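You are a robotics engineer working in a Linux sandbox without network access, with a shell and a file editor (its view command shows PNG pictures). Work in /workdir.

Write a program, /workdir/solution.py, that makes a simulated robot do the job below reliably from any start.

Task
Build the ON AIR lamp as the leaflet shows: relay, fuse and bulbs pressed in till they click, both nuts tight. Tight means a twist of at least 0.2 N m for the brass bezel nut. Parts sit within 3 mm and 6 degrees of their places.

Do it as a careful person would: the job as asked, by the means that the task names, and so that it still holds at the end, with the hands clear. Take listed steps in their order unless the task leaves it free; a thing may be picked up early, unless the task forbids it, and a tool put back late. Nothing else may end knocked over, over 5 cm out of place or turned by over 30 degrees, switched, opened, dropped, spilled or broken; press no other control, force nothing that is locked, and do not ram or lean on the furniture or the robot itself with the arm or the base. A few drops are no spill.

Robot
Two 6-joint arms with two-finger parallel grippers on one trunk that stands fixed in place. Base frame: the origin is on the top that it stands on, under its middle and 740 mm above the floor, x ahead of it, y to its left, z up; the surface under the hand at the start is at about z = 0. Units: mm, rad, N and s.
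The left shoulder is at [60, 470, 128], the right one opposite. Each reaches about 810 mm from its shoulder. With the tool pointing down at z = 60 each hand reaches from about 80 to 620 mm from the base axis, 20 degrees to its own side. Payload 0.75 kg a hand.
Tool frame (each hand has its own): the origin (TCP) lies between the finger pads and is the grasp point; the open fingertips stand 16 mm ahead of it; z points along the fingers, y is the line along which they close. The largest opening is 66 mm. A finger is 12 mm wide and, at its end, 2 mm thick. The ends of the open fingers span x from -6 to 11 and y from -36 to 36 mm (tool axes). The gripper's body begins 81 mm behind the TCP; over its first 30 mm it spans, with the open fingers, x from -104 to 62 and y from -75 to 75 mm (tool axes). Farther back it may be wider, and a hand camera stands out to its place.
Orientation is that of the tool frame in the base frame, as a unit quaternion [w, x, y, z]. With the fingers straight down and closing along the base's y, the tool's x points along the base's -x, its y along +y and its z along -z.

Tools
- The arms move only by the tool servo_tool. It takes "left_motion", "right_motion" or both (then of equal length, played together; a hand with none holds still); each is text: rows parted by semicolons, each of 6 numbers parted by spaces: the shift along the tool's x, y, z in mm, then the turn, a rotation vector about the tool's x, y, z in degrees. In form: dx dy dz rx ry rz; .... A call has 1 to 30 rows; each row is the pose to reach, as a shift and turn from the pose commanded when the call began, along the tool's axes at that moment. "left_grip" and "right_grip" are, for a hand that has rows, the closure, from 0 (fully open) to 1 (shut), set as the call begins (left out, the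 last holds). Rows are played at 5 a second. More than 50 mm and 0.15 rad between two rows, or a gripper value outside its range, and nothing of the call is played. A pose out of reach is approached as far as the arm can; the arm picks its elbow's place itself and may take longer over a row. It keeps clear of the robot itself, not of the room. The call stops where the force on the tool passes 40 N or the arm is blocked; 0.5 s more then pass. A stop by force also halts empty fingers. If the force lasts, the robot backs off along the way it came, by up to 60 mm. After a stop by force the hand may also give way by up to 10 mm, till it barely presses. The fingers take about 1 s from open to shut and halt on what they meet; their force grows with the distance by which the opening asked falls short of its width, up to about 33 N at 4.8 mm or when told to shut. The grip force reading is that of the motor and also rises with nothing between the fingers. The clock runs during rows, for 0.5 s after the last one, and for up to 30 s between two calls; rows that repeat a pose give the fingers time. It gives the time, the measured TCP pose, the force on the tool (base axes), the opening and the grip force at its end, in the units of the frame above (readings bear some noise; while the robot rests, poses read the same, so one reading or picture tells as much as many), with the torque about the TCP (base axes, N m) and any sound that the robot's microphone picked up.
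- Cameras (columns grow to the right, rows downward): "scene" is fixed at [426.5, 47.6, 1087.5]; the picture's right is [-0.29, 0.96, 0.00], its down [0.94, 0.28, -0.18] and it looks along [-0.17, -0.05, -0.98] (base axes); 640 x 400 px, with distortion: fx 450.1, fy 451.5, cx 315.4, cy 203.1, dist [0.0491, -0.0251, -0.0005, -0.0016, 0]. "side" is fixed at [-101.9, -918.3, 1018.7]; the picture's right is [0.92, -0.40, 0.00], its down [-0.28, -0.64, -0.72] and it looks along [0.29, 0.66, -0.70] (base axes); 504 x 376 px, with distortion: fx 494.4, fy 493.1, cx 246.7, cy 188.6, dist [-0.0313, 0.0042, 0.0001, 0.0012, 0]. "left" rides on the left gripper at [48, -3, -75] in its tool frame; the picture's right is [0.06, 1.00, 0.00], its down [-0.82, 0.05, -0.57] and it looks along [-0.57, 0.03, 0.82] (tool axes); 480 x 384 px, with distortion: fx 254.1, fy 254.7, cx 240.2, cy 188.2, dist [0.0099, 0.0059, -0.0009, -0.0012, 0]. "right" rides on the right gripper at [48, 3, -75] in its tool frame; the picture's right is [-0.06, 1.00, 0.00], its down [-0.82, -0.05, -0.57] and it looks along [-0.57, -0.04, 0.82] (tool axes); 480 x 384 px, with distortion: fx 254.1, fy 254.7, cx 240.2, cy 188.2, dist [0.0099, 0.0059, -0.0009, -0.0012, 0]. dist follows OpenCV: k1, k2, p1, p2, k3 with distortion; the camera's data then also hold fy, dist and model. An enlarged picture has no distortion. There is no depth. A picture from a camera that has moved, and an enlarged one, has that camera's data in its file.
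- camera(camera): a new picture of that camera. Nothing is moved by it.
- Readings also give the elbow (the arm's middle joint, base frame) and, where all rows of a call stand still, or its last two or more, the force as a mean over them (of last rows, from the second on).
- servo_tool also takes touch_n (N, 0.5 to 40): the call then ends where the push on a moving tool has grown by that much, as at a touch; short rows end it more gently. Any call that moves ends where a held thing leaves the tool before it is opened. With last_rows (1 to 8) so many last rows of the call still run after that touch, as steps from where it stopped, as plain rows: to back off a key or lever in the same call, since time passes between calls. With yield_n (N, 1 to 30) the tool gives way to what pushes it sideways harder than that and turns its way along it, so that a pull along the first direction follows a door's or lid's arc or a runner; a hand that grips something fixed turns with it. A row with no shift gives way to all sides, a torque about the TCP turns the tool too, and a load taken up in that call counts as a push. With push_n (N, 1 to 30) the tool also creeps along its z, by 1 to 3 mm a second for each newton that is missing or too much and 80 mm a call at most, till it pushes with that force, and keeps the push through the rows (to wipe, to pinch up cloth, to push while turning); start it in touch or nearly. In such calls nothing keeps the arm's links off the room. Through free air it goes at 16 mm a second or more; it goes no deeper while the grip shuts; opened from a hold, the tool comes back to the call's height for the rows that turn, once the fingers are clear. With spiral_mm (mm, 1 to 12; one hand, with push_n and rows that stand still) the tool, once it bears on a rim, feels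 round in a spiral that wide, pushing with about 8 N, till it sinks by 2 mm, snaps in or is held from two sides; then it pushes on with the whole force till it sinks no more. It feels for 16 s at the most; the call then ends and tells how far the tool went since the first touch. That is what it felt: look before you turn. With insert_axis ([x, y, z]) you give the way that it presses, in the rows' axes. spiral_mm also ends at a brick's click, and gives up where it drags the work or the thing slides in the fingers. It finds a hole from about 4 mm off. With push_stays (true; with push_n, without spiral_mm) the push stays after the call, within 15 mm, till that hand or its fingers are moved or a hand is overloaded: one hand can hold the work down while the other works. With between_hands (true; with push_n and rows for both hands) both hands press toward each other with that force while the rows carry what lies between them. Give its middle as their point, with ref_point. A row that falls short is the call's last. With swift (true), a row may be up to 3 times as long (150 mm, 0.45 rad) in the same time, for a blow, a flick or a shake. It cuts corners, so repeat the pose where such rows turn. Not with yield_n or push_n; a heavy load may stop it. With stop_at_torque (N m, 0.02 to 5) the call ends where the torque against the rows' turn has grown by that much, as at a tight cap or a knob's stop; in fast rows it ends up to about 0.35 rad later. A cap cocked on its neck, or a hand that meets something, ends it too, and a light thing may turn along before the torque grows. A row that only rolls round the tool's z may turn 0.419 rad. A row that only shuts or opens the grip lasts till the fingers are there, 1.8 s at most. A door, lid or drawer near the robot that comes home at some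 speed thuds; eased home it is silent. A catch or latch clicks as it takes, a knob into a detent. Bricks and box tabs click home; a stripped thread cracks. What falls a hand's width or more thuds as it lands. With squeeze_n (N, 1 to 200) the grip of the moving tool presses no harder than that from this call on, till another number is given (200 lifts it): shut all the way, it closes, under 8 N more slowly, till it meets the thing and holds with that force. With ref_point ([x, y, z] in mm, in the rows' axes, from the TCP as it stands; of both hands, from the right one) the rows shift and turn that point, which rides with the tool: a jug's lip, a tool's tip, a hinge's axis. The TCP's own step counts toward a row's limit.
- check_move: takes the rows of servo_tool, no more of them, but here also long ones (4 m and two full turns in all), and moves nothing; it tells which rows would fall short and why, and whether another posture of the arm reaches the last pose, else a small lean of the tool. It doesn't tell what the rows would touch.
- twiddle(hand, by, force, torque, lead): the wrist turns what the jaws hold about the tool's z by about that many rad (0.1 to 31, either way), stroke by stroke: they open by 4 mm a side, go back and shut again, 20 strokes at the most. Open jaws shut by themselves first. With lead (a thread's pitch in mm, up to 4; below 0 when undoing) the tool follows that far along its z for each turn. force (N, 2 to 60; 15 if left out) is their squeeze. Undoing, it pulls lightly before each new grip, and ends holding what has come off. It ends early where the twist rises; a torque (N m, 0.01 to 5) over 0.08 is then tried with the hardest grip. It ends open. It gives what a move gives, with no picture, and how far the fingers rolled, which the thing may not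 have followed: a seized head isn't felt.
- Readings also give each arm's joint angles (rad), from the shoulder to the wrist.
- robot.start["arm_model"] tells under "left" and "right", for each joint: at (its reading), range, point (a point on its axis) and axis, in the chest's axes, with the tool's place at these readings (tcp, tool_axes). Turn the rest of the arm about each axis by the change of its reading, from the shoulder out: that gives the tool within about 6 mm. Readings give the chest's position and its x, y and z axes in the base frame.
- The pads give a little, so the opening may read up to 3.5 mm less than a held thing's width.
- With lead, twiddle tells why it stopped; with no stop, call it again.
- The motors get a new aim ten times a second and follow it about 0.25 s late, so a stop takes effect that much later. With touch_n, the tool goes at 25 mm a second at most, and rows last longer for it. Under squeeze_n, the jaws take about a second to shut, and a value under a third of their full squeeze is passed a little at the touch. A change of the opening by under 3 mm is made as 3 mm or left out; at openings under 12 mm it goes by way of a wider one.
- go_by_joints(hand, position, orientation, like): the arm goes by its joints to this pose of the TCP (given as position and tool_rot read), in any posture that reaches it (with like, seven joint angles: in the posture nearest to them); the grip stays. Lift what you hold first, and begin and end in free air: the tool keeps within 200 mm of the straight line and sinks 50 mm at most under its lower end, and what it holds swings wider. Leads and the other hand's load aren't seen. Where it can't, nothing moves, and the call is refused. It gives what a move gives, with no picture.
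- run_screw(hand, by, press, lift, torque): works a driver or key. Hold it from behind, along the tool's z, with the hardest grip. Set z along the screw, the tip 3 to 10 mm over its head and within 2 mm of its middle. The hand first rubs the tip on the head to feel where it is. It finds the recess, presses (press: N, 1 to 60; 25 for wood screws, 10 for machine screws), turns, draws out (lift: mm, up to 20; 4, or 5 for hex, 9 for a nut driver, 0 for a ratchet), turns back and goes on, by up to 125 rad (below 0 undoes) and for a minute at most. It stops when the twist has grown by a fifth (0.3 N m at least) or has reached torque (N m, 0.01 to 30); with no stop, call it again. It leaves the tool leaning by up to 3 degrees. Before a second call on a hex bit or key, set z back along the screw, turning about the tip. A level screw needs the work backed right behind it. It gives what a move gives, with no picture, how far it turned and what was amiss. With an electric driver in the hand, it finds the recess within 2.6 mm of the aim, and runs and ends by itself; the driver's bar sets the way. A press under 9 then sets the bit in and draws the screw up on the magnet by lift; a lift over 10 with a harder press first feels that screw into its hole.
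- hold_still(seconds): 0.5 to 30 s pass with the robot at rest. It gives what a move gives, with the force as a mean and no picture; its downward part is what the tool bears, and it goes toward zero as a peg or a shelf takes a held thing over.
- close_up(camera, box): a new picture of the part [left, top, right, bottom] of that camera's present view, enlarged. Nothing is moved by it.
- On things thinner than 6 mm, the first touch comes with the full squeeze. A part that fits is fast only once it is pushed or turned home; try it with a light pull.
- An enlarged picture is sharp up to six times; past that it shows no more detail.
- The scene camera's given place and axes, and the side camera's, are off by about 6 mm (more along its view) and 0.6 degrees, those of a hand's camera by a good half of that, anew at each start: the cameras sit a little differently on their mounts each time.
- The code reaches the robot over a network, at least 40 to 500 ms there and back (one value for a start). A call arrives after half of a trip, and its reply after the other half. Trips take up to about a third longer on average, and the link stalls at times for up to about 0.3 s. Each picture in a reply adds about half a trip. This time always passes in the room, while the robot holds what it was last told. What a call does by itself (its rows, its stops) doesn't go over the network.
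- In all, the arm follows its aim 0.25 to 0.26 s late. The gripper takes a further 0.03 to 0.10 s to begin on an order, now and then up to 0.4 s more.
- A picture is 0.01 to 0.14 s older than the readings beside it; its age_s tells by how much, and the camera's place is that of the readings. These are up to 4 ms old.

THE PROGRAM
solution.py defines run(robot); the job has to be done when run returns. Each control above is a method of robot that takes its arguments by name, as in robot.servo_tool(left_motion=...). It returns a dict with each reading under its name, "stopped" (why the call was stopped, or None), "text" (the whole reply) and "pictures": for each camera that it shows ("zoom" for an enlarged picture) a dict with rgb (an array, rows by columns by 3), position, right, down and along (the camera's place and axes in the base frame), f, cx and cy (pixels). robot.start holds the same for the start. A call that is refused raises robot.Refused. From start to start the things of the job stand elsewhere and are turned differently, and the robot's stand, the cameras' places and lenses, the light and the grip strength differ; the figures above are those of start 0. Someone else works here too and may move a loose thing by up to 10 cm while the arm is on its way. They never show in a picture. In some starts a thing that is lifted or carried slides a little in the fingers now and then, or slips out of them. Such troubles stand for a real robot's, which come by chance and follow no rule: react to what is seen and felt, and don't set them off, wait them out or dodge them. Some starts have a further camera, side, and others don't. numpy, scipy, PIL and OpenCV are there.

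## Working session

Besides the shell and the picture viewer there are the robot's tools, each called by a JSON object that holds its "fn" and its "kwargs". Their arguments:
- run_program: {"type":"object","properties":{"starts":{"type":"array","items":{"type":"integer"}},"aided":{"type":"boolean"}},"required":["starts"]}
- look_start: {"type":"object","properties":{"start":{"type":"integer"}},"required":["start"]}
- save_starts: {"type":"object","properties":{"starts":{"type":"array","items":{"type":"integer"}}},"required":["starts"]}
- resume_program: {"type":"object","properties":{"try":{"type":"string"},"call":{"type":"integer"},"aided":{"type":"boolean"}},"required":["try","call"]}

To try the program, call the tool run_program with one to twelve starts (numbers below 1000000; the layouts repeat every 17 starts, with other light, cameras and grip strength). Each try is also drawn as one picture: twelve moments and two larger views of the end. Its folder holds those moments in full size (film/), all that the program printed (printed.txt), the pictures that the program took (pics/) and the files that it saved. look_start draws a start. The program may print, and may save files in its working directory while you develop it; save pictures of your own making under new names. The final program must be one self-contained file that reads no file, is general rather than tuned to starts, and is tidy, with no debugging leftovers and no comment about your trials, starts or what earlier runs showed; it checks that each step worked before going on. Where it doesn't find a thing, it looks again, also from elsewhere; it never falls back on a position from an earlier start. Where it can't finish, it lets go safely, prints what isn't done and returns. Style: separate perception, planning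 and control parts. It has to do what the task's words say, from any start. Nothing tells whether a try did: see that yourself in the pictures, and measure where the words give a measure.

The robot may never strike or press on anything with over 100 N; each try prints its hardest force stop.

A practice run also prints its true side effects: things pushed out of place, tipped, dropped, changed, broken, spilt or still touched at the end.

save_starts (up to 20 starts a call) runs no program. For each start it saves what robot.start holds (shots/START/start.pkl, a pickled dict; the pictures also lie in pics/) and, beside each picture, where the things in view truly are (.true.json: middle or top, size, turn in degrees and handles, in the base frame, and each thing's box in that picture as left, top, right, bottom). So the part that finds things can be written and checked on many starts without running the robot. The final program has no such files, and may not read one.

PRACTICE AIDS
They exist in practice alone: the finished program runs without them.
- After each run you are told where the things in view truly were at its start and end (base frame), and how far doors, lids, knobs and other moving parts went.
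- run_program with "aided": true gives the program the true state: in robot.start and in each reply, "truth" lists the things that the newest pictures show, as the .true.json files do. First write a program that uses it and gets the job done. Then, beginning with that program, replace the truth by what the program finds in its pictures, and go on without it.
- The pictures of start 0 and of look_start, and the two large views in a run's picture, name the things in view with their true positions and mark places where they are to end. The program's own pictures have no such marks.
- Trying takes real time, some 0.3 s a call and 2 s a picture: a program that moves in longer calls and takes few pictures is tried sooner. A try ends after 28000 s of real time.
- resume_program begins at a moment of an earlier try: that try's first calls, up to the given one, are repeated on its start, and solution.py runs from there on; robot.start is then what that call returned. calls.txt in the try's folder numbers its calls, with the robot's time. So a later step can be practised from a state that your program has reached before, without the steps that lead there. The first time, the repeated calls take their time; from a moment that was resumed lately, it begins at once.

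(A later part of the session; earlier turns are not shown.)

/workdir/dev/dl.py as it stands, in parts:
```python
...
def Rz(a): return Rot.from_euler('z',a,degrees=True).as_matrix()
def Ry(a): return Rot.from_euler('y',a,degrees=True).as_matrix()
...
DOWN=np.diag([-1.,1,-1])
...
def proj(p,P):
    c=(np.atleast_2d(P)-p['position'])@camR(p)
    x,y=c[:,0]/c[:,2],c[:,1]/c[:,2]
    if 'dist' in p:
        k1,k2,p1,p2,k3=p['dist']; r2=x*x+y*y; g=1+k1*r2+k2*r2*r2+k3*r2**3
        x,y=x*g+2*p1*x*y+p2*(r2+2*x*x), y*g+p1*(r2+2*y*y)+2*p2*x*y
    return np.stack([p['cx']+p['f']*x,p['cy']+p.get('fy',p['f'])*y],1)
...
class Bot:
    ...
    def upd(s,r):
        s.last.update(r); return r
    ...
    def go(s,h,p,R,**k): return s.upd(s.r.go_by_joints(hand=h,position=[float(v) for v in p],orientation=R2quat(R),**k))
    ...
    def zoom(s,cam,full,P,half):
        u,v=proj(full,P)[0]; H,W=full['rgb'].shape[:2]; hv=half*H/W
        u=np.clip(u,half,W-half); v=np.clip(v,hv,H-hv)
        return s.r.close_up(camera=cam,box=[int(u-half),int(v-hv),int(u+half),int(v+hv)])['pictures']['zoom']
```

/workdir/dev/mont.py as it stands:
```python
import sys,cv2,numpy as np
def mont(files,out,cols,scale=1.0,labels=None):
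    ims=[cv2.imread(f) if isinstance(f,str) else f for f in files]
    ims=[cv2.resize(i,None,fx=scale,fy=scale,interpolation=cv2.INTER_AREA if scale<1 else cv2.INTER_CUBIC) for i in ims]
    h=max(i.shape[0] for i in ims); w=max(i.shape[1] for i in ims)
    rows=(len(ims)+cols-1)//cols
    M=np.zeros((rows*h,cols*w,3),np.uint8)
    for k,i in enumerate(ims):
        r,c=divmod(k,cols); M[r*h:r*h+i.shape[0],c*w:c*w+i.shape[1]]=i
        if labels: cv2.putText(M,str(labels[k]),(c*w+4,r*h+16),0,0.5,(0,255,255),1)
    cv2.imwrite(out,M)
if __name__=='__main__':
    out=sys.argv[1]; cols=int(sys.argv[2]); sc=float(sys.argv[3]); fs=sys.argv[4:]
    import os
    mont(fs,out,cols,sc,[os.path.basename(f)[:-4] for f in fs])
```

View /workdir/view/a.png

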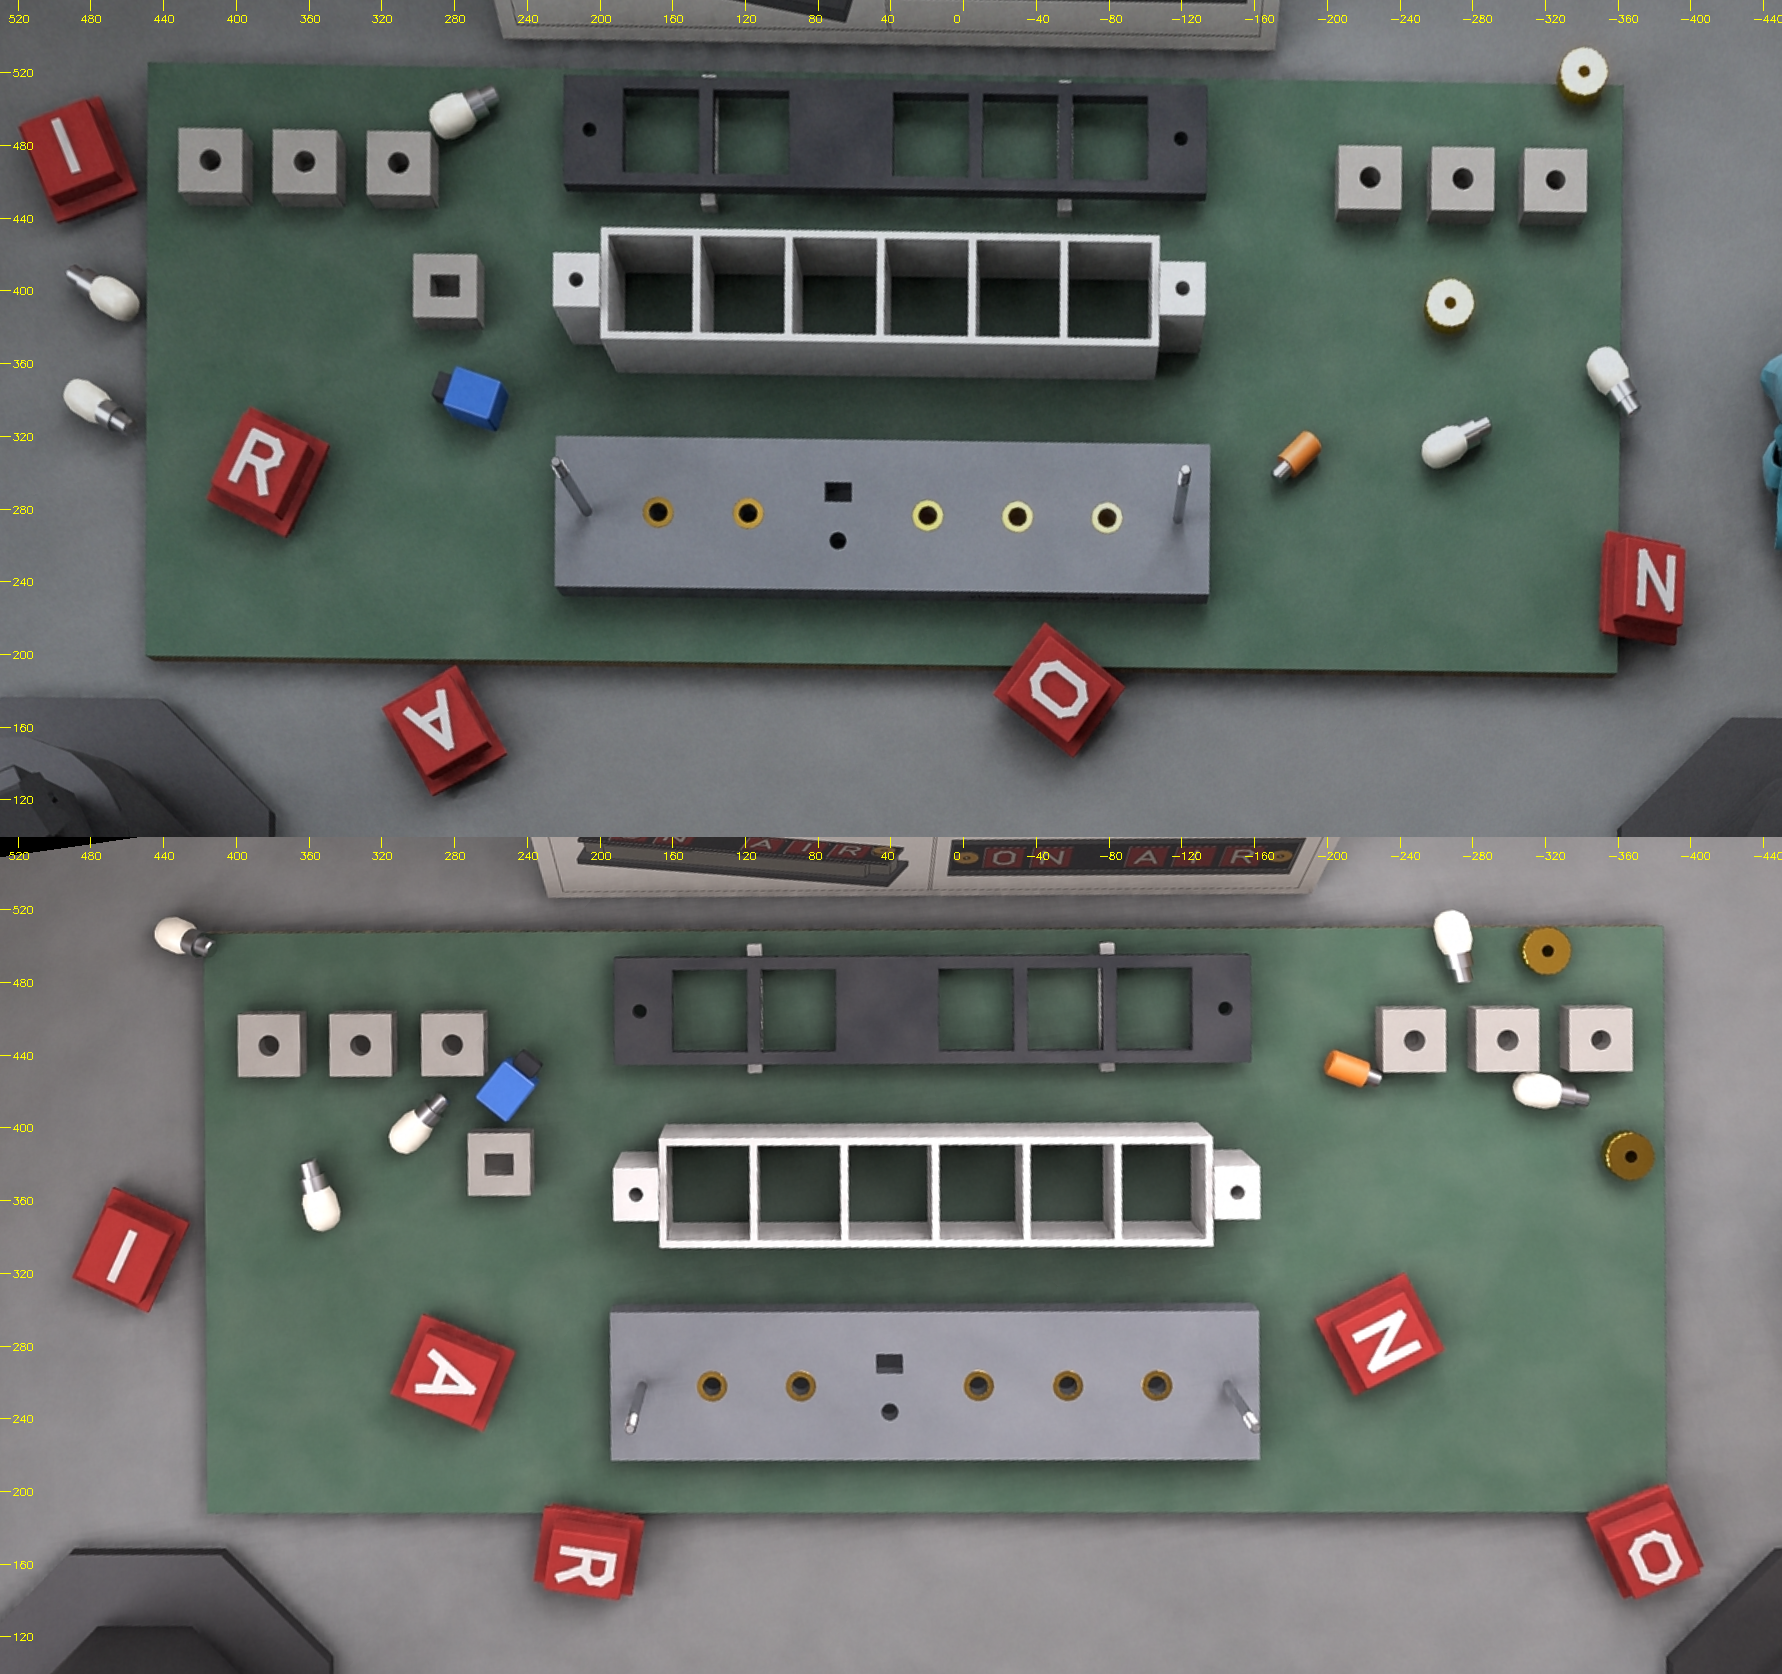

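```bash
cd /workdir; cat > solution.py <<'E'
import sys; sys.path.insert(0,'/workdir/dev')
from dl import *
def run(robot):
    b=Bot(robot); rng=np.random.default_rng(1)
    y0=[t for t in robot.start['truth'] if t['name'].startswith('black')][0]['centre'][1]
    for h,s in (('left',1),('right',-1)):
        b.go(h,[260,s*560,220],DOWN)
    r=robot.camera(camera='scene'); sc=r['pictures']['scene']
    out={'scene':sc,'truth':r['truth'],'y0':y0,'tiles':[],'hand':[],'model':robot.start['arm_model']}
    for x in (210,430):
        for y in (-380,-125,125,380):
            out['tiles'].append(b.zoom('scene',sc,[x,y0/2+y,15],110))
    for h,s in (('left',1),('right',-1)):
        for i in range(26):
            p=[rng.uniform(200,400),s*rng.uniform(-20,330),rng.uniform(130,190)]
            R=Rz(rng.uniform(-70,70)-s*45)@Ry(-rng.uniform(0,40) if i%2 else 0)@DOWN
            if i%5==4: R=Rz(-s*rng.uniform(120,170))@DOWN
            try: r=b.go(h,p,R)
            except robot.Refused as e:
                print('refused',h,p,e); continue
            r=b.upd(robot.hold_still(seconds=0.5))
            pic=robot.camera(camera=h)['pictures'][h]
            out['hand'].append(dict(hand=h,cmd=(p,R),pose=b.pose(h),q=r[h+'_joint angles'],force=r[h+'_wrist_force'],pic=pic))
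        b.go(h,[260,s*560,220],DOWN)
    pickle.dump(out,open('survey.pkl','wb'))
E
mkdir -p src; cat > src/a_geom.py <<'E'
import cv2
import numpy as np
from scipy.spatial import ConvexHull
from scipy.spatial.transform import Rotation

# ======================================================================================
# Geometry: poses are 4 x 4 matrices, lengths in mm, angles in degrees unless noted.
# ======================================================================================

UP = np.array([0.0, 0.0, 1.0])


def unit(v):
    return v / np.maximum(np.linalg.norm(v, axis=-1, keepdims=True), 1e-12)


def pose(position=(0, 0, 0), rotation=None):
    T = np.eye(4)
    T[:3, 3] = position
    if rotation is not None:
        T[:3, :3] = rotation
    return T


def shift(x=0.0, y=0.0, z=0.0):
    return pose((x, y, z))


def turn(x=0.0, y=0.0, z=0.0):
    """The pose that turns by a rotation vector."""
    return pose(rotation=Rotation.from_rotvec([x, y, z], degrees=True).as_matrix())


def from_vector(v):
    """Three shifts and a rotation vector as a pose."""
    return shift(*v[:3]) @ turn(*v[3:6])


def to_vector(T):
    return np.r_[T[:3, 3], Rotation.from_matrix(T[:3, :3]).as_rotvec(degrees=True)]


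def inverse(T):
    return pose(-T[:3, :3].T @ T[:3, 3], T[:3, :3].T)


def apply(T, points):
    return np.asarray(points, float) @ T[:3, :3].T + T[:3, 3]


def moved(T, v):
    """T shifted and turned about its own origin by a six-vector in the outer axes."""
    return pose(T[:3, 3] + v[:3], turn(*v[3:6])[:3, :3] @ T[:3, :3])


def difference(goal, T):
    """The six-vector with which moved() takes T to goal."""
    return np.r_[goal[:3, 3] - T[:3, 3], to_vector(goal @ inverse(T))[3:]]


def frame(position, z_axis, y_hint):
    """The pose with this z axis whose y axis is nearest to the hint."""
    z = unit(np.asarray(z_axis, float))
    x = unit(np.cross(y_hint, z))
    return pose(position, np.stack([x, np.cross(z, x), z], 1))


def angle_between(a, b):
    return float(np.degrees(np.arccos(np.clip(unit(a) @ unit(b), -1, 1))))


def heading(v):
    return float(np.degrees(np.arctan2(v[1], v[0])))


def wrapped(angle, period=360.0):
    return (angle + period / 2) % period - period / 2


def ring(radius, z, centre=(0, 0), sides=24):
    a = np.arange(sides) * 2 * np.pi / sides
    return np.stack([centre[0] + radius * np.cos(a), centre[1] + radius * np.sin(a), np.full(sides, z)], 1)


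def rectangle(half_x, half_y, z, centre=(0, 0)):
    return np.array([[centre[0] + i * half_x, centre[1] + j * half_y, z]
                     for i, j in ((1, 1), (-1, 1), (-1, -1), (1, -1))], float)


class Shape:
    """A rigid thing as convex solids and the edges that a camera can see on them."""

    def __init__(self):
        self.corners, self.planes, self._edges = [], [], []

    def solid(self, corners):
        corners = np.asarray(corners, float)
        self.corners.append(corners)
        self.planes.append(np.unique(ConvexHull(corners).equations.round(6), axis=0))
        return self

    def edge(self, a, b, normal_1, normal_2, smooth=False):
        """An edge between two faces; a smooth one shows only on the outline."""
        self._edges.append(np.r_[a, b, normal_1, normal_2, float(smooth)])
        return self

    def mark(self, outline, normal=UP):
        """A closed line on a face: the rim of a hole, or a print."""
        for a, b in zip(outline, np.roll(outline, -1, 0)):
            self.edge(a, b, normal, normal)
        return self

    def stack(self, outlines, smooth=False):
        """A convex solid through level outlines, listed from the bottom up."""
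        self.solid(np.vstack(outlines))
        following = [np.roll(o, -1, 0) for o in outlines]
        sides = [unit(np.cross(following[k] - outlines[k], outlines[k + 1] - outlines[k]))
                 for k in range(len(outlines) - 1)]
        faces = [np.tile(-UP, (len(outlines[0]), 1))] + sides + [np.tile(UP, (len(outlines[0]), 1))]
        for k, outline in enumerate(outlines):
            for i, corner in enumerate(outline):
                self.edge(corner, following[k][i], faces[k][i], faces[k + 1][i], 0 < k < len(sides))
                if k < len(sides):
                    self.edge(corner, outlines[k + 1][i], sides[k][i - 1], sides[k][i], smooth)
        return self

    def box(self, half_x, half_y, z0, z1, centre=(0, 0)):
        return self.stack([rectangle(half_x, half_y, z, centre) for z in (z0, z1)])

    def lathe(self, profile, centre=(0, 0)):
        """A solid of revolution through (radius, z) pairs."""
        return self.stack([ring(r, z, centre) for r, z in profile], smooth=True)

    @property
    def edges(self):
        if isinstance(self._edges, list):
            self._edges = np.array(self._edges)
        return self._edges

    def hides(self, eye, points):
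        """Which points lie behind this shape, seen from the eye (all in its own frame)."""
        hidden = np.zeros(len(points), bool)
        rays = points - eye
        end = 1 - 0.4 / np.maximum(np.linalg.norm(rays, axis=1), 1e-6)
        for planes in self.planes:
            start = planes[:, :3] @ eye + planes[:, 3] + 0.03
            slope = rays @ planes[:, :3].T
            slope[np.abs(slope) < 1e-9] = 1e-9
            t = -start / slope
            enter = np.where(slope < 0, t, 0).max(1)
            hidden |= enter < np.minimum(np.where(slope > 0, t, 1).min(1), end)
        return hidden

    def clearance(self, points):
        """Lower bound of each point's distance from this shape; negative inside."""
        return np.min([(points @ p[:, :3].T + p[:, 3]).max(1) for p in self.planes], axis=0)
E
cat > src/b_vision.py <<'E'


# ======================================================================================
# Perception, part 1: cameras and the fitting of shapes to the edges in their pictures.
# ======================================================================================

class View:
    """One picture with its lens and the camera's pose."""

    def __init__(self, picture, T=None):
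        self.rgb = picture["rgb"]
        self.focal = np.array([picture["f"], picture.get("fy", picture["f"])], float)
        self.centre = np.array([picture["cx"], picture["cy"]], float)
        self.dist = np.array(picture.get("dist", np.zeros(5)), float)
        axes = np.stack([picture["right"], picture["down"], picture["along"]], 1)
        self.given = pose(picture["position"], Rotation.from_matrix(axes).as_matrix())
        self.T = self.given if T is None else T
        self.size = np.array(self.rgb.shape[1::-1])
        self.tone = cv2.GaussianBlur(np.sqrt(self.rgb.astype(np.float32) + 4), (0, 0), 0.7)

    def pixels(self, local):
        """Pixels of points given in the camera's own frame."""
        x, y = (local[:, :2] / np.maximum(local[:, 2:], 1.0)).T
        k1, k2, p1, p2, k3 = self.dist
        r2 = x * x + y * y
        near = np.minimum(r2, 2.5)
        gain = 1 + near * (k1 + near * (k2 + near * k3))
        return self.centre + self.focal * np.stack([x * gain + 2 * p1 * x * y + p2 * (r2 + 2 * x * x),
                                                    y * gain + p1 * (r2 + 2 * y * y) + 2 * p2 * x * y], 1)

    def project(self, points):
        return self.pixels(apply(inverse(self.T), np.atleast_2d(points)))

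    def contains(self, pixels, margin=0.0):
        return ((pixels >= margin) & (pixels <= self.size - 1 - margin)).all(-1)

    def rays(self, pixels):
        K = np.array([[self.focal[0], 0, self.centre[0]], [0, self.focal[1], self.centre[1]], [0, 0, 1]])
        flat = cv2.undistortPoints(np.asarray(pixels, float).reshape(-1, 1, 2), K, self.dist).reshape(-1, 2)
        return unit(np.c_[flat, np.ones(len(flat))] @ self.T[:3, :3].T)

    def on_level(self, pixels, z):
        """The points at height z that these pixels show."""
        rays = self.rays(pixels)
        return self.T[:3, 3] + rays * ((z - self.T[2, 3]) / rays[:, 2])[:, None]

    def sample(self, pixels, image=None):
        image = self.tone if image is None else image
        pixels = np.asarray(pixels, np.float32)
        grid = pixels.reshape(-1, pixels.shape[-2], 2)
        values = cv2.remap(image, grid[..., 0], grid[..., 1], cv2.INTER_LINEAR, borderMode=cv2.BORDER_REPLICATE)
        return values.reshape(pixels.shape[:-1] + image.shape[2:])


class Trace:
    """Points along the edges of a shape that one view should show."""

    def __init__(self, view, shape, relative, screens=(), spacing=4.0):
        """relative is the shape's pose in the camera's frame; screens are (shape, pose) pairs in that frame."""
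        edges, eye = shape.edges, inverse(relative)[:3, 3]
        sight = unit(eye - (edges[:, :3] + edges[:, 3:6]) / 2)
        front_1, front_2 = (sight * edges[:, 6:9]).sum(1), (sight * edges[:, 9:12]).sum(1)
        outline = front_1 * front_2 < 0
        index = np.flatnonzero(np.where(edges[:, 12] > 0, outline, np.maximum(front_1, front_2) > 0.05))
        a, b = (apply(relative, edges[index, k:k + 3]) for k in (0, 3))
        length = np.linalg.norm(view.pixels(a) - view.pixels(b), axis=1) / spacing
        count = np.minimum(length + (index * 0.618) % 1, 150).astype(int)
        self.index = np.repeat(index, count)
        self.share = np.concatenate([(np.arange(n) + 0.5) / n for n in count] + [np.zeros(0)])[:, None]
        self.view, self.points = view, self.points_on(shape)
        local = apply(relative, self.points)
        keep = (local[:, 2] > 20) & view.contains(view.pixels(local), 3)
        keep[keep] = ~shape.hides(eye, self.points[keep])
        for screen, T in screens:
            to_screen = inverse(T)
            keep[keep] = ~screen.hides(to_screen[:3, 3], apply(to_screen, local[keep]))
        self.index, self.share, self.points = self.index[keep], self.share[keep], self.points[keep]
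        self.outline = outline[self.index]
        self.pixels = view.pixels(local[keep])
        ahead = self.points + 0.2 * unit(edges[self.index, 3:6] - edges[self.index, :3])
        self.along = unit(view.pixels(apply(relative, ahead)) - self.pixels)
        self.normal = self.along[:, ::-1] * [1, -1]

    def __len__(self):
        return len(self.points)

    def points_on(self, shape):
        edges = shape.edges[self.index]
        return edges[:, :3] + self.share * (edges[:, 3:6] - edges[:, :3])

    def measure(self, reach):
        """For each point, the offset in pixels to the likeliest picture edge, and that edge's weight."""
        step = 0.5 if reach < 8 else 1.0
        offsets = np.arange(-reach - 2 * step, reach + 2.5 * step, step)
        line = self.pixels[:, None] + offsets[None, :, None] * self.normal[:, None]
        profile = sum(self.view.sample(line + s * self.along[:, None]) for s in (-1.5, 0, 1.5)) / 3
        slope = np.linalg.norm(profile[:, 2:] - profile[:, :-2], axis=2) / (2 * step)
        before, middle, after = slope[:, :-2], slope[:, 1:-1], slope[:, 2:]
        offsets = offsets[2:-2]
        peak = (middle >= before) & (middle > after)
        merit = peak * middle / (middle + EDGE_STRONG) * np.exp(-0.5 * (offsets / (0.7 * reach)) ** 2)
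        rows, best = np.arange(len(self)), merit.argmax(1)
        before, middle, after = before[rows, best], middle[rows, best], after[rows, best]
        fine = 0.5 * (before - after) / np.minimum(before - 2 * middle + after, -1e-6)
        weight = peak[rows, best] * np.clip((middle - EDGE_FAINT) / EDGE_STRONG, 0, 1)
        return offsets[best] + step * np.clip(fine, -0.5, 0.5), weight


EDGE_FAINT, EDGE_STRONG = 0.12, 0.5


def edge_maps(view, blur):
    """Edge strength of a picture for each of eight edge directions."""
    gx, gy = (cv2.Sobel(view.tone, cv2.CV_32F, *d, ksize=3) / 8 for d in ((1, 0), (0, 1)))
    xx, xy, yy = (gx * gx).sum(2), (gx * gy).sum(2), (gy * gy).sum(2)
    total = np.sqrt(xx + yy) + 1e-6
    strength = np.clip((total - EDGE_FAINT) / EDGE_STRONG, 0, 1)
    maps = []
    for a in np.arange(8) * np.pi / 8:
        c, s = np.cos(a), np.sin(a)
        share = (c * c * xx + 2 * c * s * xy + s * s * yy) / total ** 2
        maps.append(cv2.GaussianBlur((strength * (share ** 4 - 0.15)).astype(np.float32), (0, 0), blur))
    return np.array(maps)


def best_slide(traces, maps, reach, stride):
    """The slide in pixels that lays the traces best on the picture's edges, and its score."""
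    pixels = np.round(np.vstack([t.pixels for t in traces])).astype(int)
    normal = np.vstack([t.normal for t in traces])
    bins = np.round(np.arctan2(normal[:, 1], normal[:, 0]) / (np.pi / 8)).astype(int) % 8
    reach = int(np.ceil(reach / stride)) * stride
    padded = np.pad(maps, ((0, 0), (reach, reach), (reach, reach)))
    score = np.zeros((2 * reach // stride + 1,) * 2, np.float32)
    for (u, v), k in zip(pixels, bins):
        score += padded[k, v:v + 2 * reach + 1:stride, u:u + 2 * reach + 1:stride]
    row, column = np.unravel_index(score.argmax(), score.shape)
    return np.array([column, row]) * stride - reach, float(score.max()) / max(len(pixels), 1)


class Fit:
    """The result of fit_edges: the unknowns, their covariance and how well the edges agree."""

    def __init__(self, x, covariance, support, count):
        self.x, self.covariance, self.support, self.count = x, covariance, support, count


def fit_edges(layout, spread, reaches, start=None, spacing=4.0):
    """Finds the unknowns x that lay shapes on picture edges.

    layout(x) lists (view, shape, its pose in that camera, screens); x is expected at 0 +- spread.
    reaches are the search widths in pixels, from the first round to the last.
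    """
    spread = np.asarray(spread, float)
    x = np.zeros(len(spread)) if start is None else np.array(start, float)
    prior = np.diag(spread ** -2.0)
    normal_matrix, support, count = prior, 0.0, 0
    for reach in reaches:
        entries = layout(x)
        traces = [Trace(*entry, spacing=spacing) for entry in entries]
        used = [k for k, trace in enumerate(traces) if len(trace)]
        count = sum(len(trace) for trace in traces)
        if count < 12:
            return Fit(x, np.diag(spread ** 2), 0.0, count)
        offset, weight = (np.concatenate(part) for part in zip(*(traces[k].measure(reach) for k in used)))
        columns = []
        for nudge in np.eye(len(x)) * 0.01:
            nudged = layout(x + nudge)
            columns.append(np.concatenate([
                ((traces[k].view.pixels(apply(nudged[k][2], traces[k].points_on(nudged[k][1])))
                  - traces[k].pixels) * traces[k].normal).sum(1) for k in used]) / 0.01)
        J, step = np.stack(columns, 1), np.zeros(len(x))
        for scale in (0.6, 0.4, 0.25, 0.25):
            width = max(scale * reach, 0.6)
            trust = weight / (1 + ((offset - J @ step) / width) ** 2) ** 2 / (3 * width) ** 2
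            normal_matrix = J.T @ (J * trust[:, None]) + prior
            step = np.linalg.solve(normal_matrix, J.T @ (trust * offset) - prior @ x)
        x = x + step
        support = float(np.mean((weight > 0.15) & (np.abs(offset - J @ step) < 1.5)))
    return Fit(x, np.linalg.inv(normal_matrix), support, count)
E
```

```text
(no output)
```

{"fn": "run_program", "kwargs": {"starts": [1,2,6], "aided": true}}

```text
start 1: the program ran to its end; ended at 240 s after 167 calls; force stops 0; side effects: none; picture: runs/006_start1/film.png
truly, at the start (base frame, mm): white reflector grid middle [370.0, 35.0, 32.0], turned -90.0 degrees; red letter lens middle [170.0, -60.0, 17.0], turned -38.0 degrees; red letter lens middle [230.0, -377.0, 17.0], turned 88.0 degrees; red letter lens middle [147.0, 274.0, 11.0], turned 120.0 degrees; red letter lens middle [453.0, 473.0, 11.0], turned -68.0 degrees; red letter lens middle [282.0, 366.0, 21.0], turned -115.0 degrees; black lamp bezel middle [463.0, 35.0, 22.0], turned -90.0 degrees; blue tally relay middle [323.0, 259.0, 19.0], turned -18.0 degrees; orange fuse carrier middle [296.0, -186.0, 17.0], turned 136.0 degrees; push-in bulb middle [477.0, 261.0, 19.0], turned -60.0 degrees; push-in bulb middle [381.0, 459.0, 9.0], turned 60.0 degrees; push-in bulb middle [318.0, 460.0, 9.0], turned -122.0 degrees; push-in bulb middle [307.0, -274.0, 19.0], turned -61.0 degrees; push-in bulb middle [339.0, -359.0, 19.0], turned -146.0 degrees; brass bezel nut middle [504.0, -340.0, 17.0], turned 21.0 degrees; brass bezel nut middle [379.0, -269.0, 17.0], turned 25.0 degrees
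truly, at the end (base frame, mm): white reflector grid middle [370.0, 35.0, 32.0], turned -90.0 degrees; red letter lens middle [170.0, -60.0, 17.0], turned -38.0 degrees; red letter lens middle [230.0, -377.0, 17.0], turned 88.0 degrees; red letter lens middle [147.0, 274.0, 11.0], turned 120.0 degrees; red letter lens middle [453.0, 473.0, 11.0], turned -68.0 degrees; red letter lens middle [282.0, 366.0, 21.0], turned -115.0 degrees; black lamp bezel middle [463.0, 35.0, 22.0], turned -90.0 degrees; blue tally relay middle [323.0, 259.0, 19.0], turned -18.0 degrees; orange fuse carrier middle [296.0, -186.0, 17.0], turned 136.0 degrees; push-in bulb middle [477.0, 261.0, 19.0], turned -60.0 degrees; push-in bulb middle [381.0, 459.0, 9.0], turned 60.0 degrees; push-in bulb middle [318.0, 460.0, 9.0], turned -122.0 degrees; push-in bulb middle [307.0, -274.0, 19.0], turned -61.0 degrees; push-in bulb middle [339.0, -359.0, 19.0], turned -146.0 degrees; brass bezel nut middle [504.0, -340.0, 17.0], turned 21.0 degrees; brass bezel nut middle [379.0, -269.0, 17.0], turned 25.0 degrees
refused left [366.2549669328922, 1.9512728997688882, 179.52926880361335] it found no way there; nothing moved

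start 2: the program ran to its end; ended at 168 s after 167 calls; force stops 0; side effects: none; picture: runs/006_start2/film.png
truly, at the start (base frame, mm): white reflector grid middle [370.0, -65.0, 32.0], turned -90.0 degrees; red letter lens middle [269.0, -392.0, 21.0], turned -108.0 degrees; red letter lens middle [153.0, -226.0, 11.0], turned 171.0 degrees; red letter lens middle [172.0, 202.0, 17.0], turned -177.0 degrees; red letter lens middle [425.0, 352.0, 17.0], turned 65.0 degrees; red letter lens middle [288.0, 238.0, 21.0], turned 121.0 degrees; black lamp bezel middle [463.0, -65.0, 22.0], turned -90.0 degrees; blue tally relay middle [474.0, 215.0, 19.0], turned 177.0 degrees; orange fuse carrier middle [384.0, -290.0, 17.0], turned -148.0 degrees; push-in bulb middle [359.0, 241.0, 19.0], turned -92.0 degrees; push-in bulb middle [301.0, 161.0, 19.0], turned 17.0 degrees; push-in bulb middle [306.0, 364.0, 9.0], turned 145.0 degrees; push-in bulb middle [459.0, -291.0, 19.0], turned -57.0 degrees; push-in bulb middle [488.0, -463.0, 19.0], turned -148.0 degrees; brass bezel nut middle [404.0, -374.0, 17.0], turned -95.0 degrees; brass bezel nut middle [317.0, -297.0, 17.0], turned 134.0 degrees
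truly, at the end (base frame, mm): white reflector grid middle [370.0, -65.0, 32.0], turned -90.0 degrees; red letter lens middle [269.0, -392.0, 21.0], turned -108.0 degrees; red letter lens middle [153.0, -226.0, 11.0], turned 171.0 degrees; red letter lens middle [172.0, 202.0, 17.0], turned -177.0 degrees; red letter lens middle [425.0, 352.0, 17.0], turned 65.0 degrees; red letter lens middle [288.0, 238.0, 21.0], turned 121.0 degrees; black lamp bezel middle [463.0, -65.0, 22.0], turned -90.0 degrees; blue tally relay middle [474.0, 215.0, 19.0], turned 177.0 degrees; orange fuse carrier middle [384.0, -290.0, 17.0], turned -148.0 degrees; push-in bulb middle [359.0, 241.0, 19.0], turned -92.0 degrees; push-in bulb middle [301.0, 161.0, 19.0], turned 17.0 degrees; push-in bulb middle [306.0, 364.0, 9.0], turned 145.0 degrees; push-in bulb middle [459.0, -291.0, 19.0], turned -57.0 degrees; push-in bulb middle [488.0, -463.0, 19.0], turned -148.0 degrees; brass bezel nut middle [404.0, -374.0, 17.0], turned -95.0 degrees; brass bezel nut middle [317.0, -297.0, 17.0], turned 134.0 degrees
refused left [366.2549669328922, 1.9512728997688882, 179.52926880361335] it found no way there; nothing moved

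start 6: the program ran to its end; ended at 224 s after 167 calls; force stops 0; side effects: none; picture: runs/006_start6/film.png
truly, at the start (base frame, mm): white reflector grid middle [370.0, 35.0, 32.0], turned -90.0 degrees; red letter lens middle [269.0, -357.0, 21.0], turned -87.0 degrees; red letter lens middle [220.0, -221.0, 21.0], turned -76.0 degrees; red letter lens middle [153.0, 253.0, 11.0], turned 12.0 degrees; red letter lens middle [391.0, 405.0, 21.0], turned -120.0 degrees; red letter lens middle [200.0, 403.0, 21.0], turned 74.0 degrees; black lamp bezel middle [463.0, 35.0, 22.0], turned -90.0 degrees; blue tally relay middle [372.0, 304.0, 19.0], turned 83.0 degrees; orange fuse carrier middle [433.0, -172.0, 17.0], turned -117.0 degrees; push-in bulb middle [460.0, 467.0, 9.0], turned -73.0 degrees; push-in bulb middle [305.0, 276.0, 19.0], turned -142.0 degrees; push-in bulb middle [434.0, 266.0, 18.0], turned -146.0 degrees; push-in bulb middle [485.0, -167.0, 19.0], turned -110.0 degrees; push-in bulb middle [324.0, -298.0, 19.0], turned -101.0 degrees; brass bezel nut middle [514.0, -293.0, 9.0], turned 107.0 degrees; brass bezel nut middle [390.0, -354.0, 17.0], turned 159.0 degrees
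truly, at the end (base frame, mm): white reflector grid middle [370.0, 35.0, 32.0], turned -90.0 degrees; red letter lens middle [269.0, -357.0, 21.0], turned -87.0 degrees; red letter lens middle [220.0, -221.0, 21.0], turned -76.0 degrees; red letter lens middle [153.0, 253.0, 11.0], turned 12.0 degrees; red letter lens middle [391.0, 405.0, 21.0], turned -120.0 degrees; red letter lens middle [200.0, 403.0, 21.0], turned 74.0 degrees; black lamp bezel middle [463.0, 35.0, 22.0], turned -90.0 degrees; blue tally relay middle [372.0, 304.0, 19.0], turned 83.0 degrees; orange fuse carrier middle [433.0, -172.0, 17.0], turned -117.0 degrees; push-in bulb middle [460.0, 467.0, 9.0], turned -73.0 degrees; push-in bulb middle [305.0, 276.0, 19.0], turned -142.0 degrees; push-in bulb middle [434.0, 266.0, 18.0], turned -146.0 degrees; push-in bulb middle [485.0, -167.0, 19.0], turned -110.0 degrees; push-in bulb middle [324.0, -298.0, 19.0], turned -101.0 degrees; brass bezel nut middle [514.0, -293.0, 9.0], turned 107.0 degrees; brass bezel nut middle [390.0, -354.0, 17.0], turned 159.0 degrees
refused left [366.2549669328922, 1.9512728997688882, 179.52926880361335] it found no way there; nothing moved
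```

```bash
cd /workdir; cat > dev/core.py <<'E'
import sys,glob,pickle; sys.path.insert(0,'/workdir/dev')
for _f in ('a_geom','b_vision'): exec(compile(open(f'/workdir/src/{_f}.py').read(),_f,'exec'))
np.set_printoptions(precision=2,suppress=True,linewidth=170)
def draw(entries,scale=1):
    out={}
    for e in entries:
        v=e[0]; im=out.setdefault(id(v),cv2.resize(v.rgb,None,fx=scale,fy=scale,interpolation=cv2.INTER_CUBIC))
        t=Trace(*e,spacing=5/scale)
        for u,w in (t.pixels+0.5)*scale-0.5:
            im[int(round(w)),int(round(u))]=(255,0,255) ; cv2.circle(im,(int(round(u*16)),int(round(w*16))),12,(255,0,255),-1,cv2.LINE_AA,4)
    return [i[:,:,::-1] for i in out.values()]
from mont import mont
E
cat > dev/ba1.py <<'E'
from core import *
from functools import lru_cache
D0=dict(bx=262,bhl=176,bhw=40,bz=22,pitch=48.5,ring=8,sock=4.9,fx=-14,fr=4.4,rx=12.5,rhx=5.2,rhy=7.2,sy=158,sr=3,sz=80,
 mx0=190,mx1=510,my=400,hx=445,hy=250,hp=50,hw=17,hz=26,hr=5.5,rlx=380,rly=225,
 gl=147,gw=29,gz=53,gcy=22,gcx=25,ew=18,ez=50,el=170,er=3.6,zl=172,zw=29,zz=26,wx=22.5,wy=20,zr=3.6)
names=list(D0)
@lru_cache(200)
def build(t):
    class d: pass
    for n,v in zip(names,t): setattr(d,n,v)
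    s=Shape(); c=(d.bx,0)
    s.box(d.bhw,d.bhl,10,d.bz,c)
    for k in (2.5,1.5,-.5,-1.5,-2.5):
        s.mark(ring(d.ring,d.bz,(d.bx,k*d.pitch))).mark(ring(d.sock,d.bz,(d.bx,k*d.pitch)))
    s.mark(ring(d.fr,d.bz,(d.bx+d.fx,d.pitch/2))).mark(rectangle(d.rhx,d.rhy,d.bz,(d.bx+d.rx,d.pitch/2)))
    for g in (1,-1):
        s.lathe([(d.sr,d.bz),(d.sr,d.sz)],(d.bx,g*d.sy))
        for k in range(3):
            c=(d.hx,g*(d.hy+k*d.hp)); s.box(d.hw,d.hw,10,d.hz,c).mark(ring(d.hr,d.hz,c))
        s.box(d.ew,(d.el-d.gl)/2,10,d.ez,(370,g*(d.el+d.gl)/2)).mark(ring(d.er,d.ez,(370,g*d.sy)))
        s.mark(ring(d.zr,d.zz,(463,g*d.sy)))
    s.box(d.hw,d.hw,10,d.hz,(d.rlx,d.rly))
    s.mark(rectangle((d.mx1-d.mx0)/2,d.my,10,((d.mx1+d.mx0)/2,0)))
    s.box(d.gw,d.gl,10,d.gz,(370,0))
    s.box(d.zw,d.zl,18,d.zz,(463,0))
    for k in (2.5,1.5,.5,-.5,-1.5,-2.5):
        s.mark(rectangle(d.gcx,d.gcy,d.gz,(370,k*d.pitch)))
        if k!=.5: s.mark(rectangle(d.wx,d.wy,d.zz,(463,k*d.pitch)))
    return s
if __name__=='__main__':
  sets=[]
  for r in ('005_start1','005_start4','005_start7','005_start13','006_start2','006_start6'):
    S=pickle.load(open(f'runs/{r}/survey.pkl','rb'))
    pics=S['tiles']+S.get('z',[])
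    vs=[View(p) for p in pics]; W=shift(0,S['y0'],0)
    sh=build(tuple(D0.values()))
    full=View(S['scene']); T=full.T
    tr=Trace(full,sh,inverse(T)@W,spacing=2)
    sl,sc=best_slide([tr],edge_maps(full,1),20,1)
    c=full.project([[350,S['y0'],20]]); d=full.on_level(c+sl,20)[0]-full.on_level(c,20)[0]
    W=shift(*d)@W; piv=shift(350,0,20)
    f=fit_edges(lambda x:[(v,sh,inverse(T)@W@piv@from_vector(x)@inverse(piv),()) for v in vs],[10,10,10,1,1,1],[12,8,5,4],spacing=8)
    print(r,sl,sc,f.x,f.support,f.count)
    sets.append((vs,inverse(T)@W@piv@from_vector(f.x)@inverse(piv)))
  base=np.array(list(D0.values()),float); n=len(base)
  def layout(x):
    sh=build(tuple(base+x[:n])); out=[]
    for k,(vs,M) in enumerate(sets):
        A=M@piv@from_vector(x[n+6*k:n+6*k+6])@inverse(piv)
        out+=[(v,sh,A,()) for v in vs]
    return out
  spread=np.r_[np.full(n,3.),np.tile([5,5,5,1,1,1],len(sets))]
  spread[names.index('el')]=0.01; spread[names.index('gz')]=0.01
  f=fit_edges(layout,spread,[10,7,5,4,3,2.5,2],spacing=8)
  print(f.support,f.count); print({k:round(float(v),2) for k,v in zip(names,base+f.x[:n])})
  pickle.dump(tuple(base+f.x[:n]),open('dev/dims.pkl','wb'))
  L=layout(f.x); mont(draw(L[8:20]),'view/a.png',3)
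E
time python3 dev/ba1.py
```

```text
005_start1 [-2 -5] 0.3853135745311786 [-1.07 -0.94  2.66  0.23 -0.09 -0.59] 0.4828631138975967 9570
005_start4 [-8 -1] 0.36691672585227275 [-1.5   1.08 -5.49 -1.06  0.96  0.41] 0.5094260136914165 9495
005_start7 [-4 -6] 0.3227389151589912 [1.48 2.32 6.06 0.47 0.04 0.54] 0.47527577025484974 10516
005_start13 [-1 -4] 0.41135591159331303 [ 0.32 -1.19 -2.99  0.01 -1.15  0.29] 0.6635588176949018 10082
006_start2 [5 1] 0.4095909579488255 [-0.57 -1.59  4.01 -0.61 -0.89  0.22] 0.7142096860031932 3758
006_start6 [1 1] 0.37042653153582317 [ 1.03  0.3  -8.38 -0.46 -0.79  0.36] 0.7564276048714479 4434
0.8880422529330717 47902
{'bx': 260.29, 'bhl': 175.14, 'bhw': 39.96, 'bz': 28.14, 'pitch': 48.02, 'ring': 8.09, 'sock': 4.88, 'fx': -13.95, 'fr': 4.48, 'rx': 11.99, 'rhx': 5.2, 'rhy': 7.2, 'sy': 158.12, 'sr': 2.73, 'sz': 81.21, 'mx0': 185.59, 'mx1': 504.96, 'my': 400.85, 'hx': 445.01, 'hy': 248.88, 'hp': 49.94, 'hw': 16.91, 'hz': 25.38, 'hr': 6.28, 'rlx': 380.04, 'rly': 226.09, 'gl': 146.06, 'gw': 28.84, 'gz': 52.99, 'gcy': 21.99, 'gcx': 24.94, 'ew': 13.88, 'ez': 55.9, 'el': 170.0, 'er': 3.62, 'zl': 171.92, 'zw': 28.91, 'zz': 27.25, 'wx': 22.35, 'wy': 20.41, 'zr': 3.63}
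real	0m28.763s
user	0m28.956s
sys	0m1.149s
```

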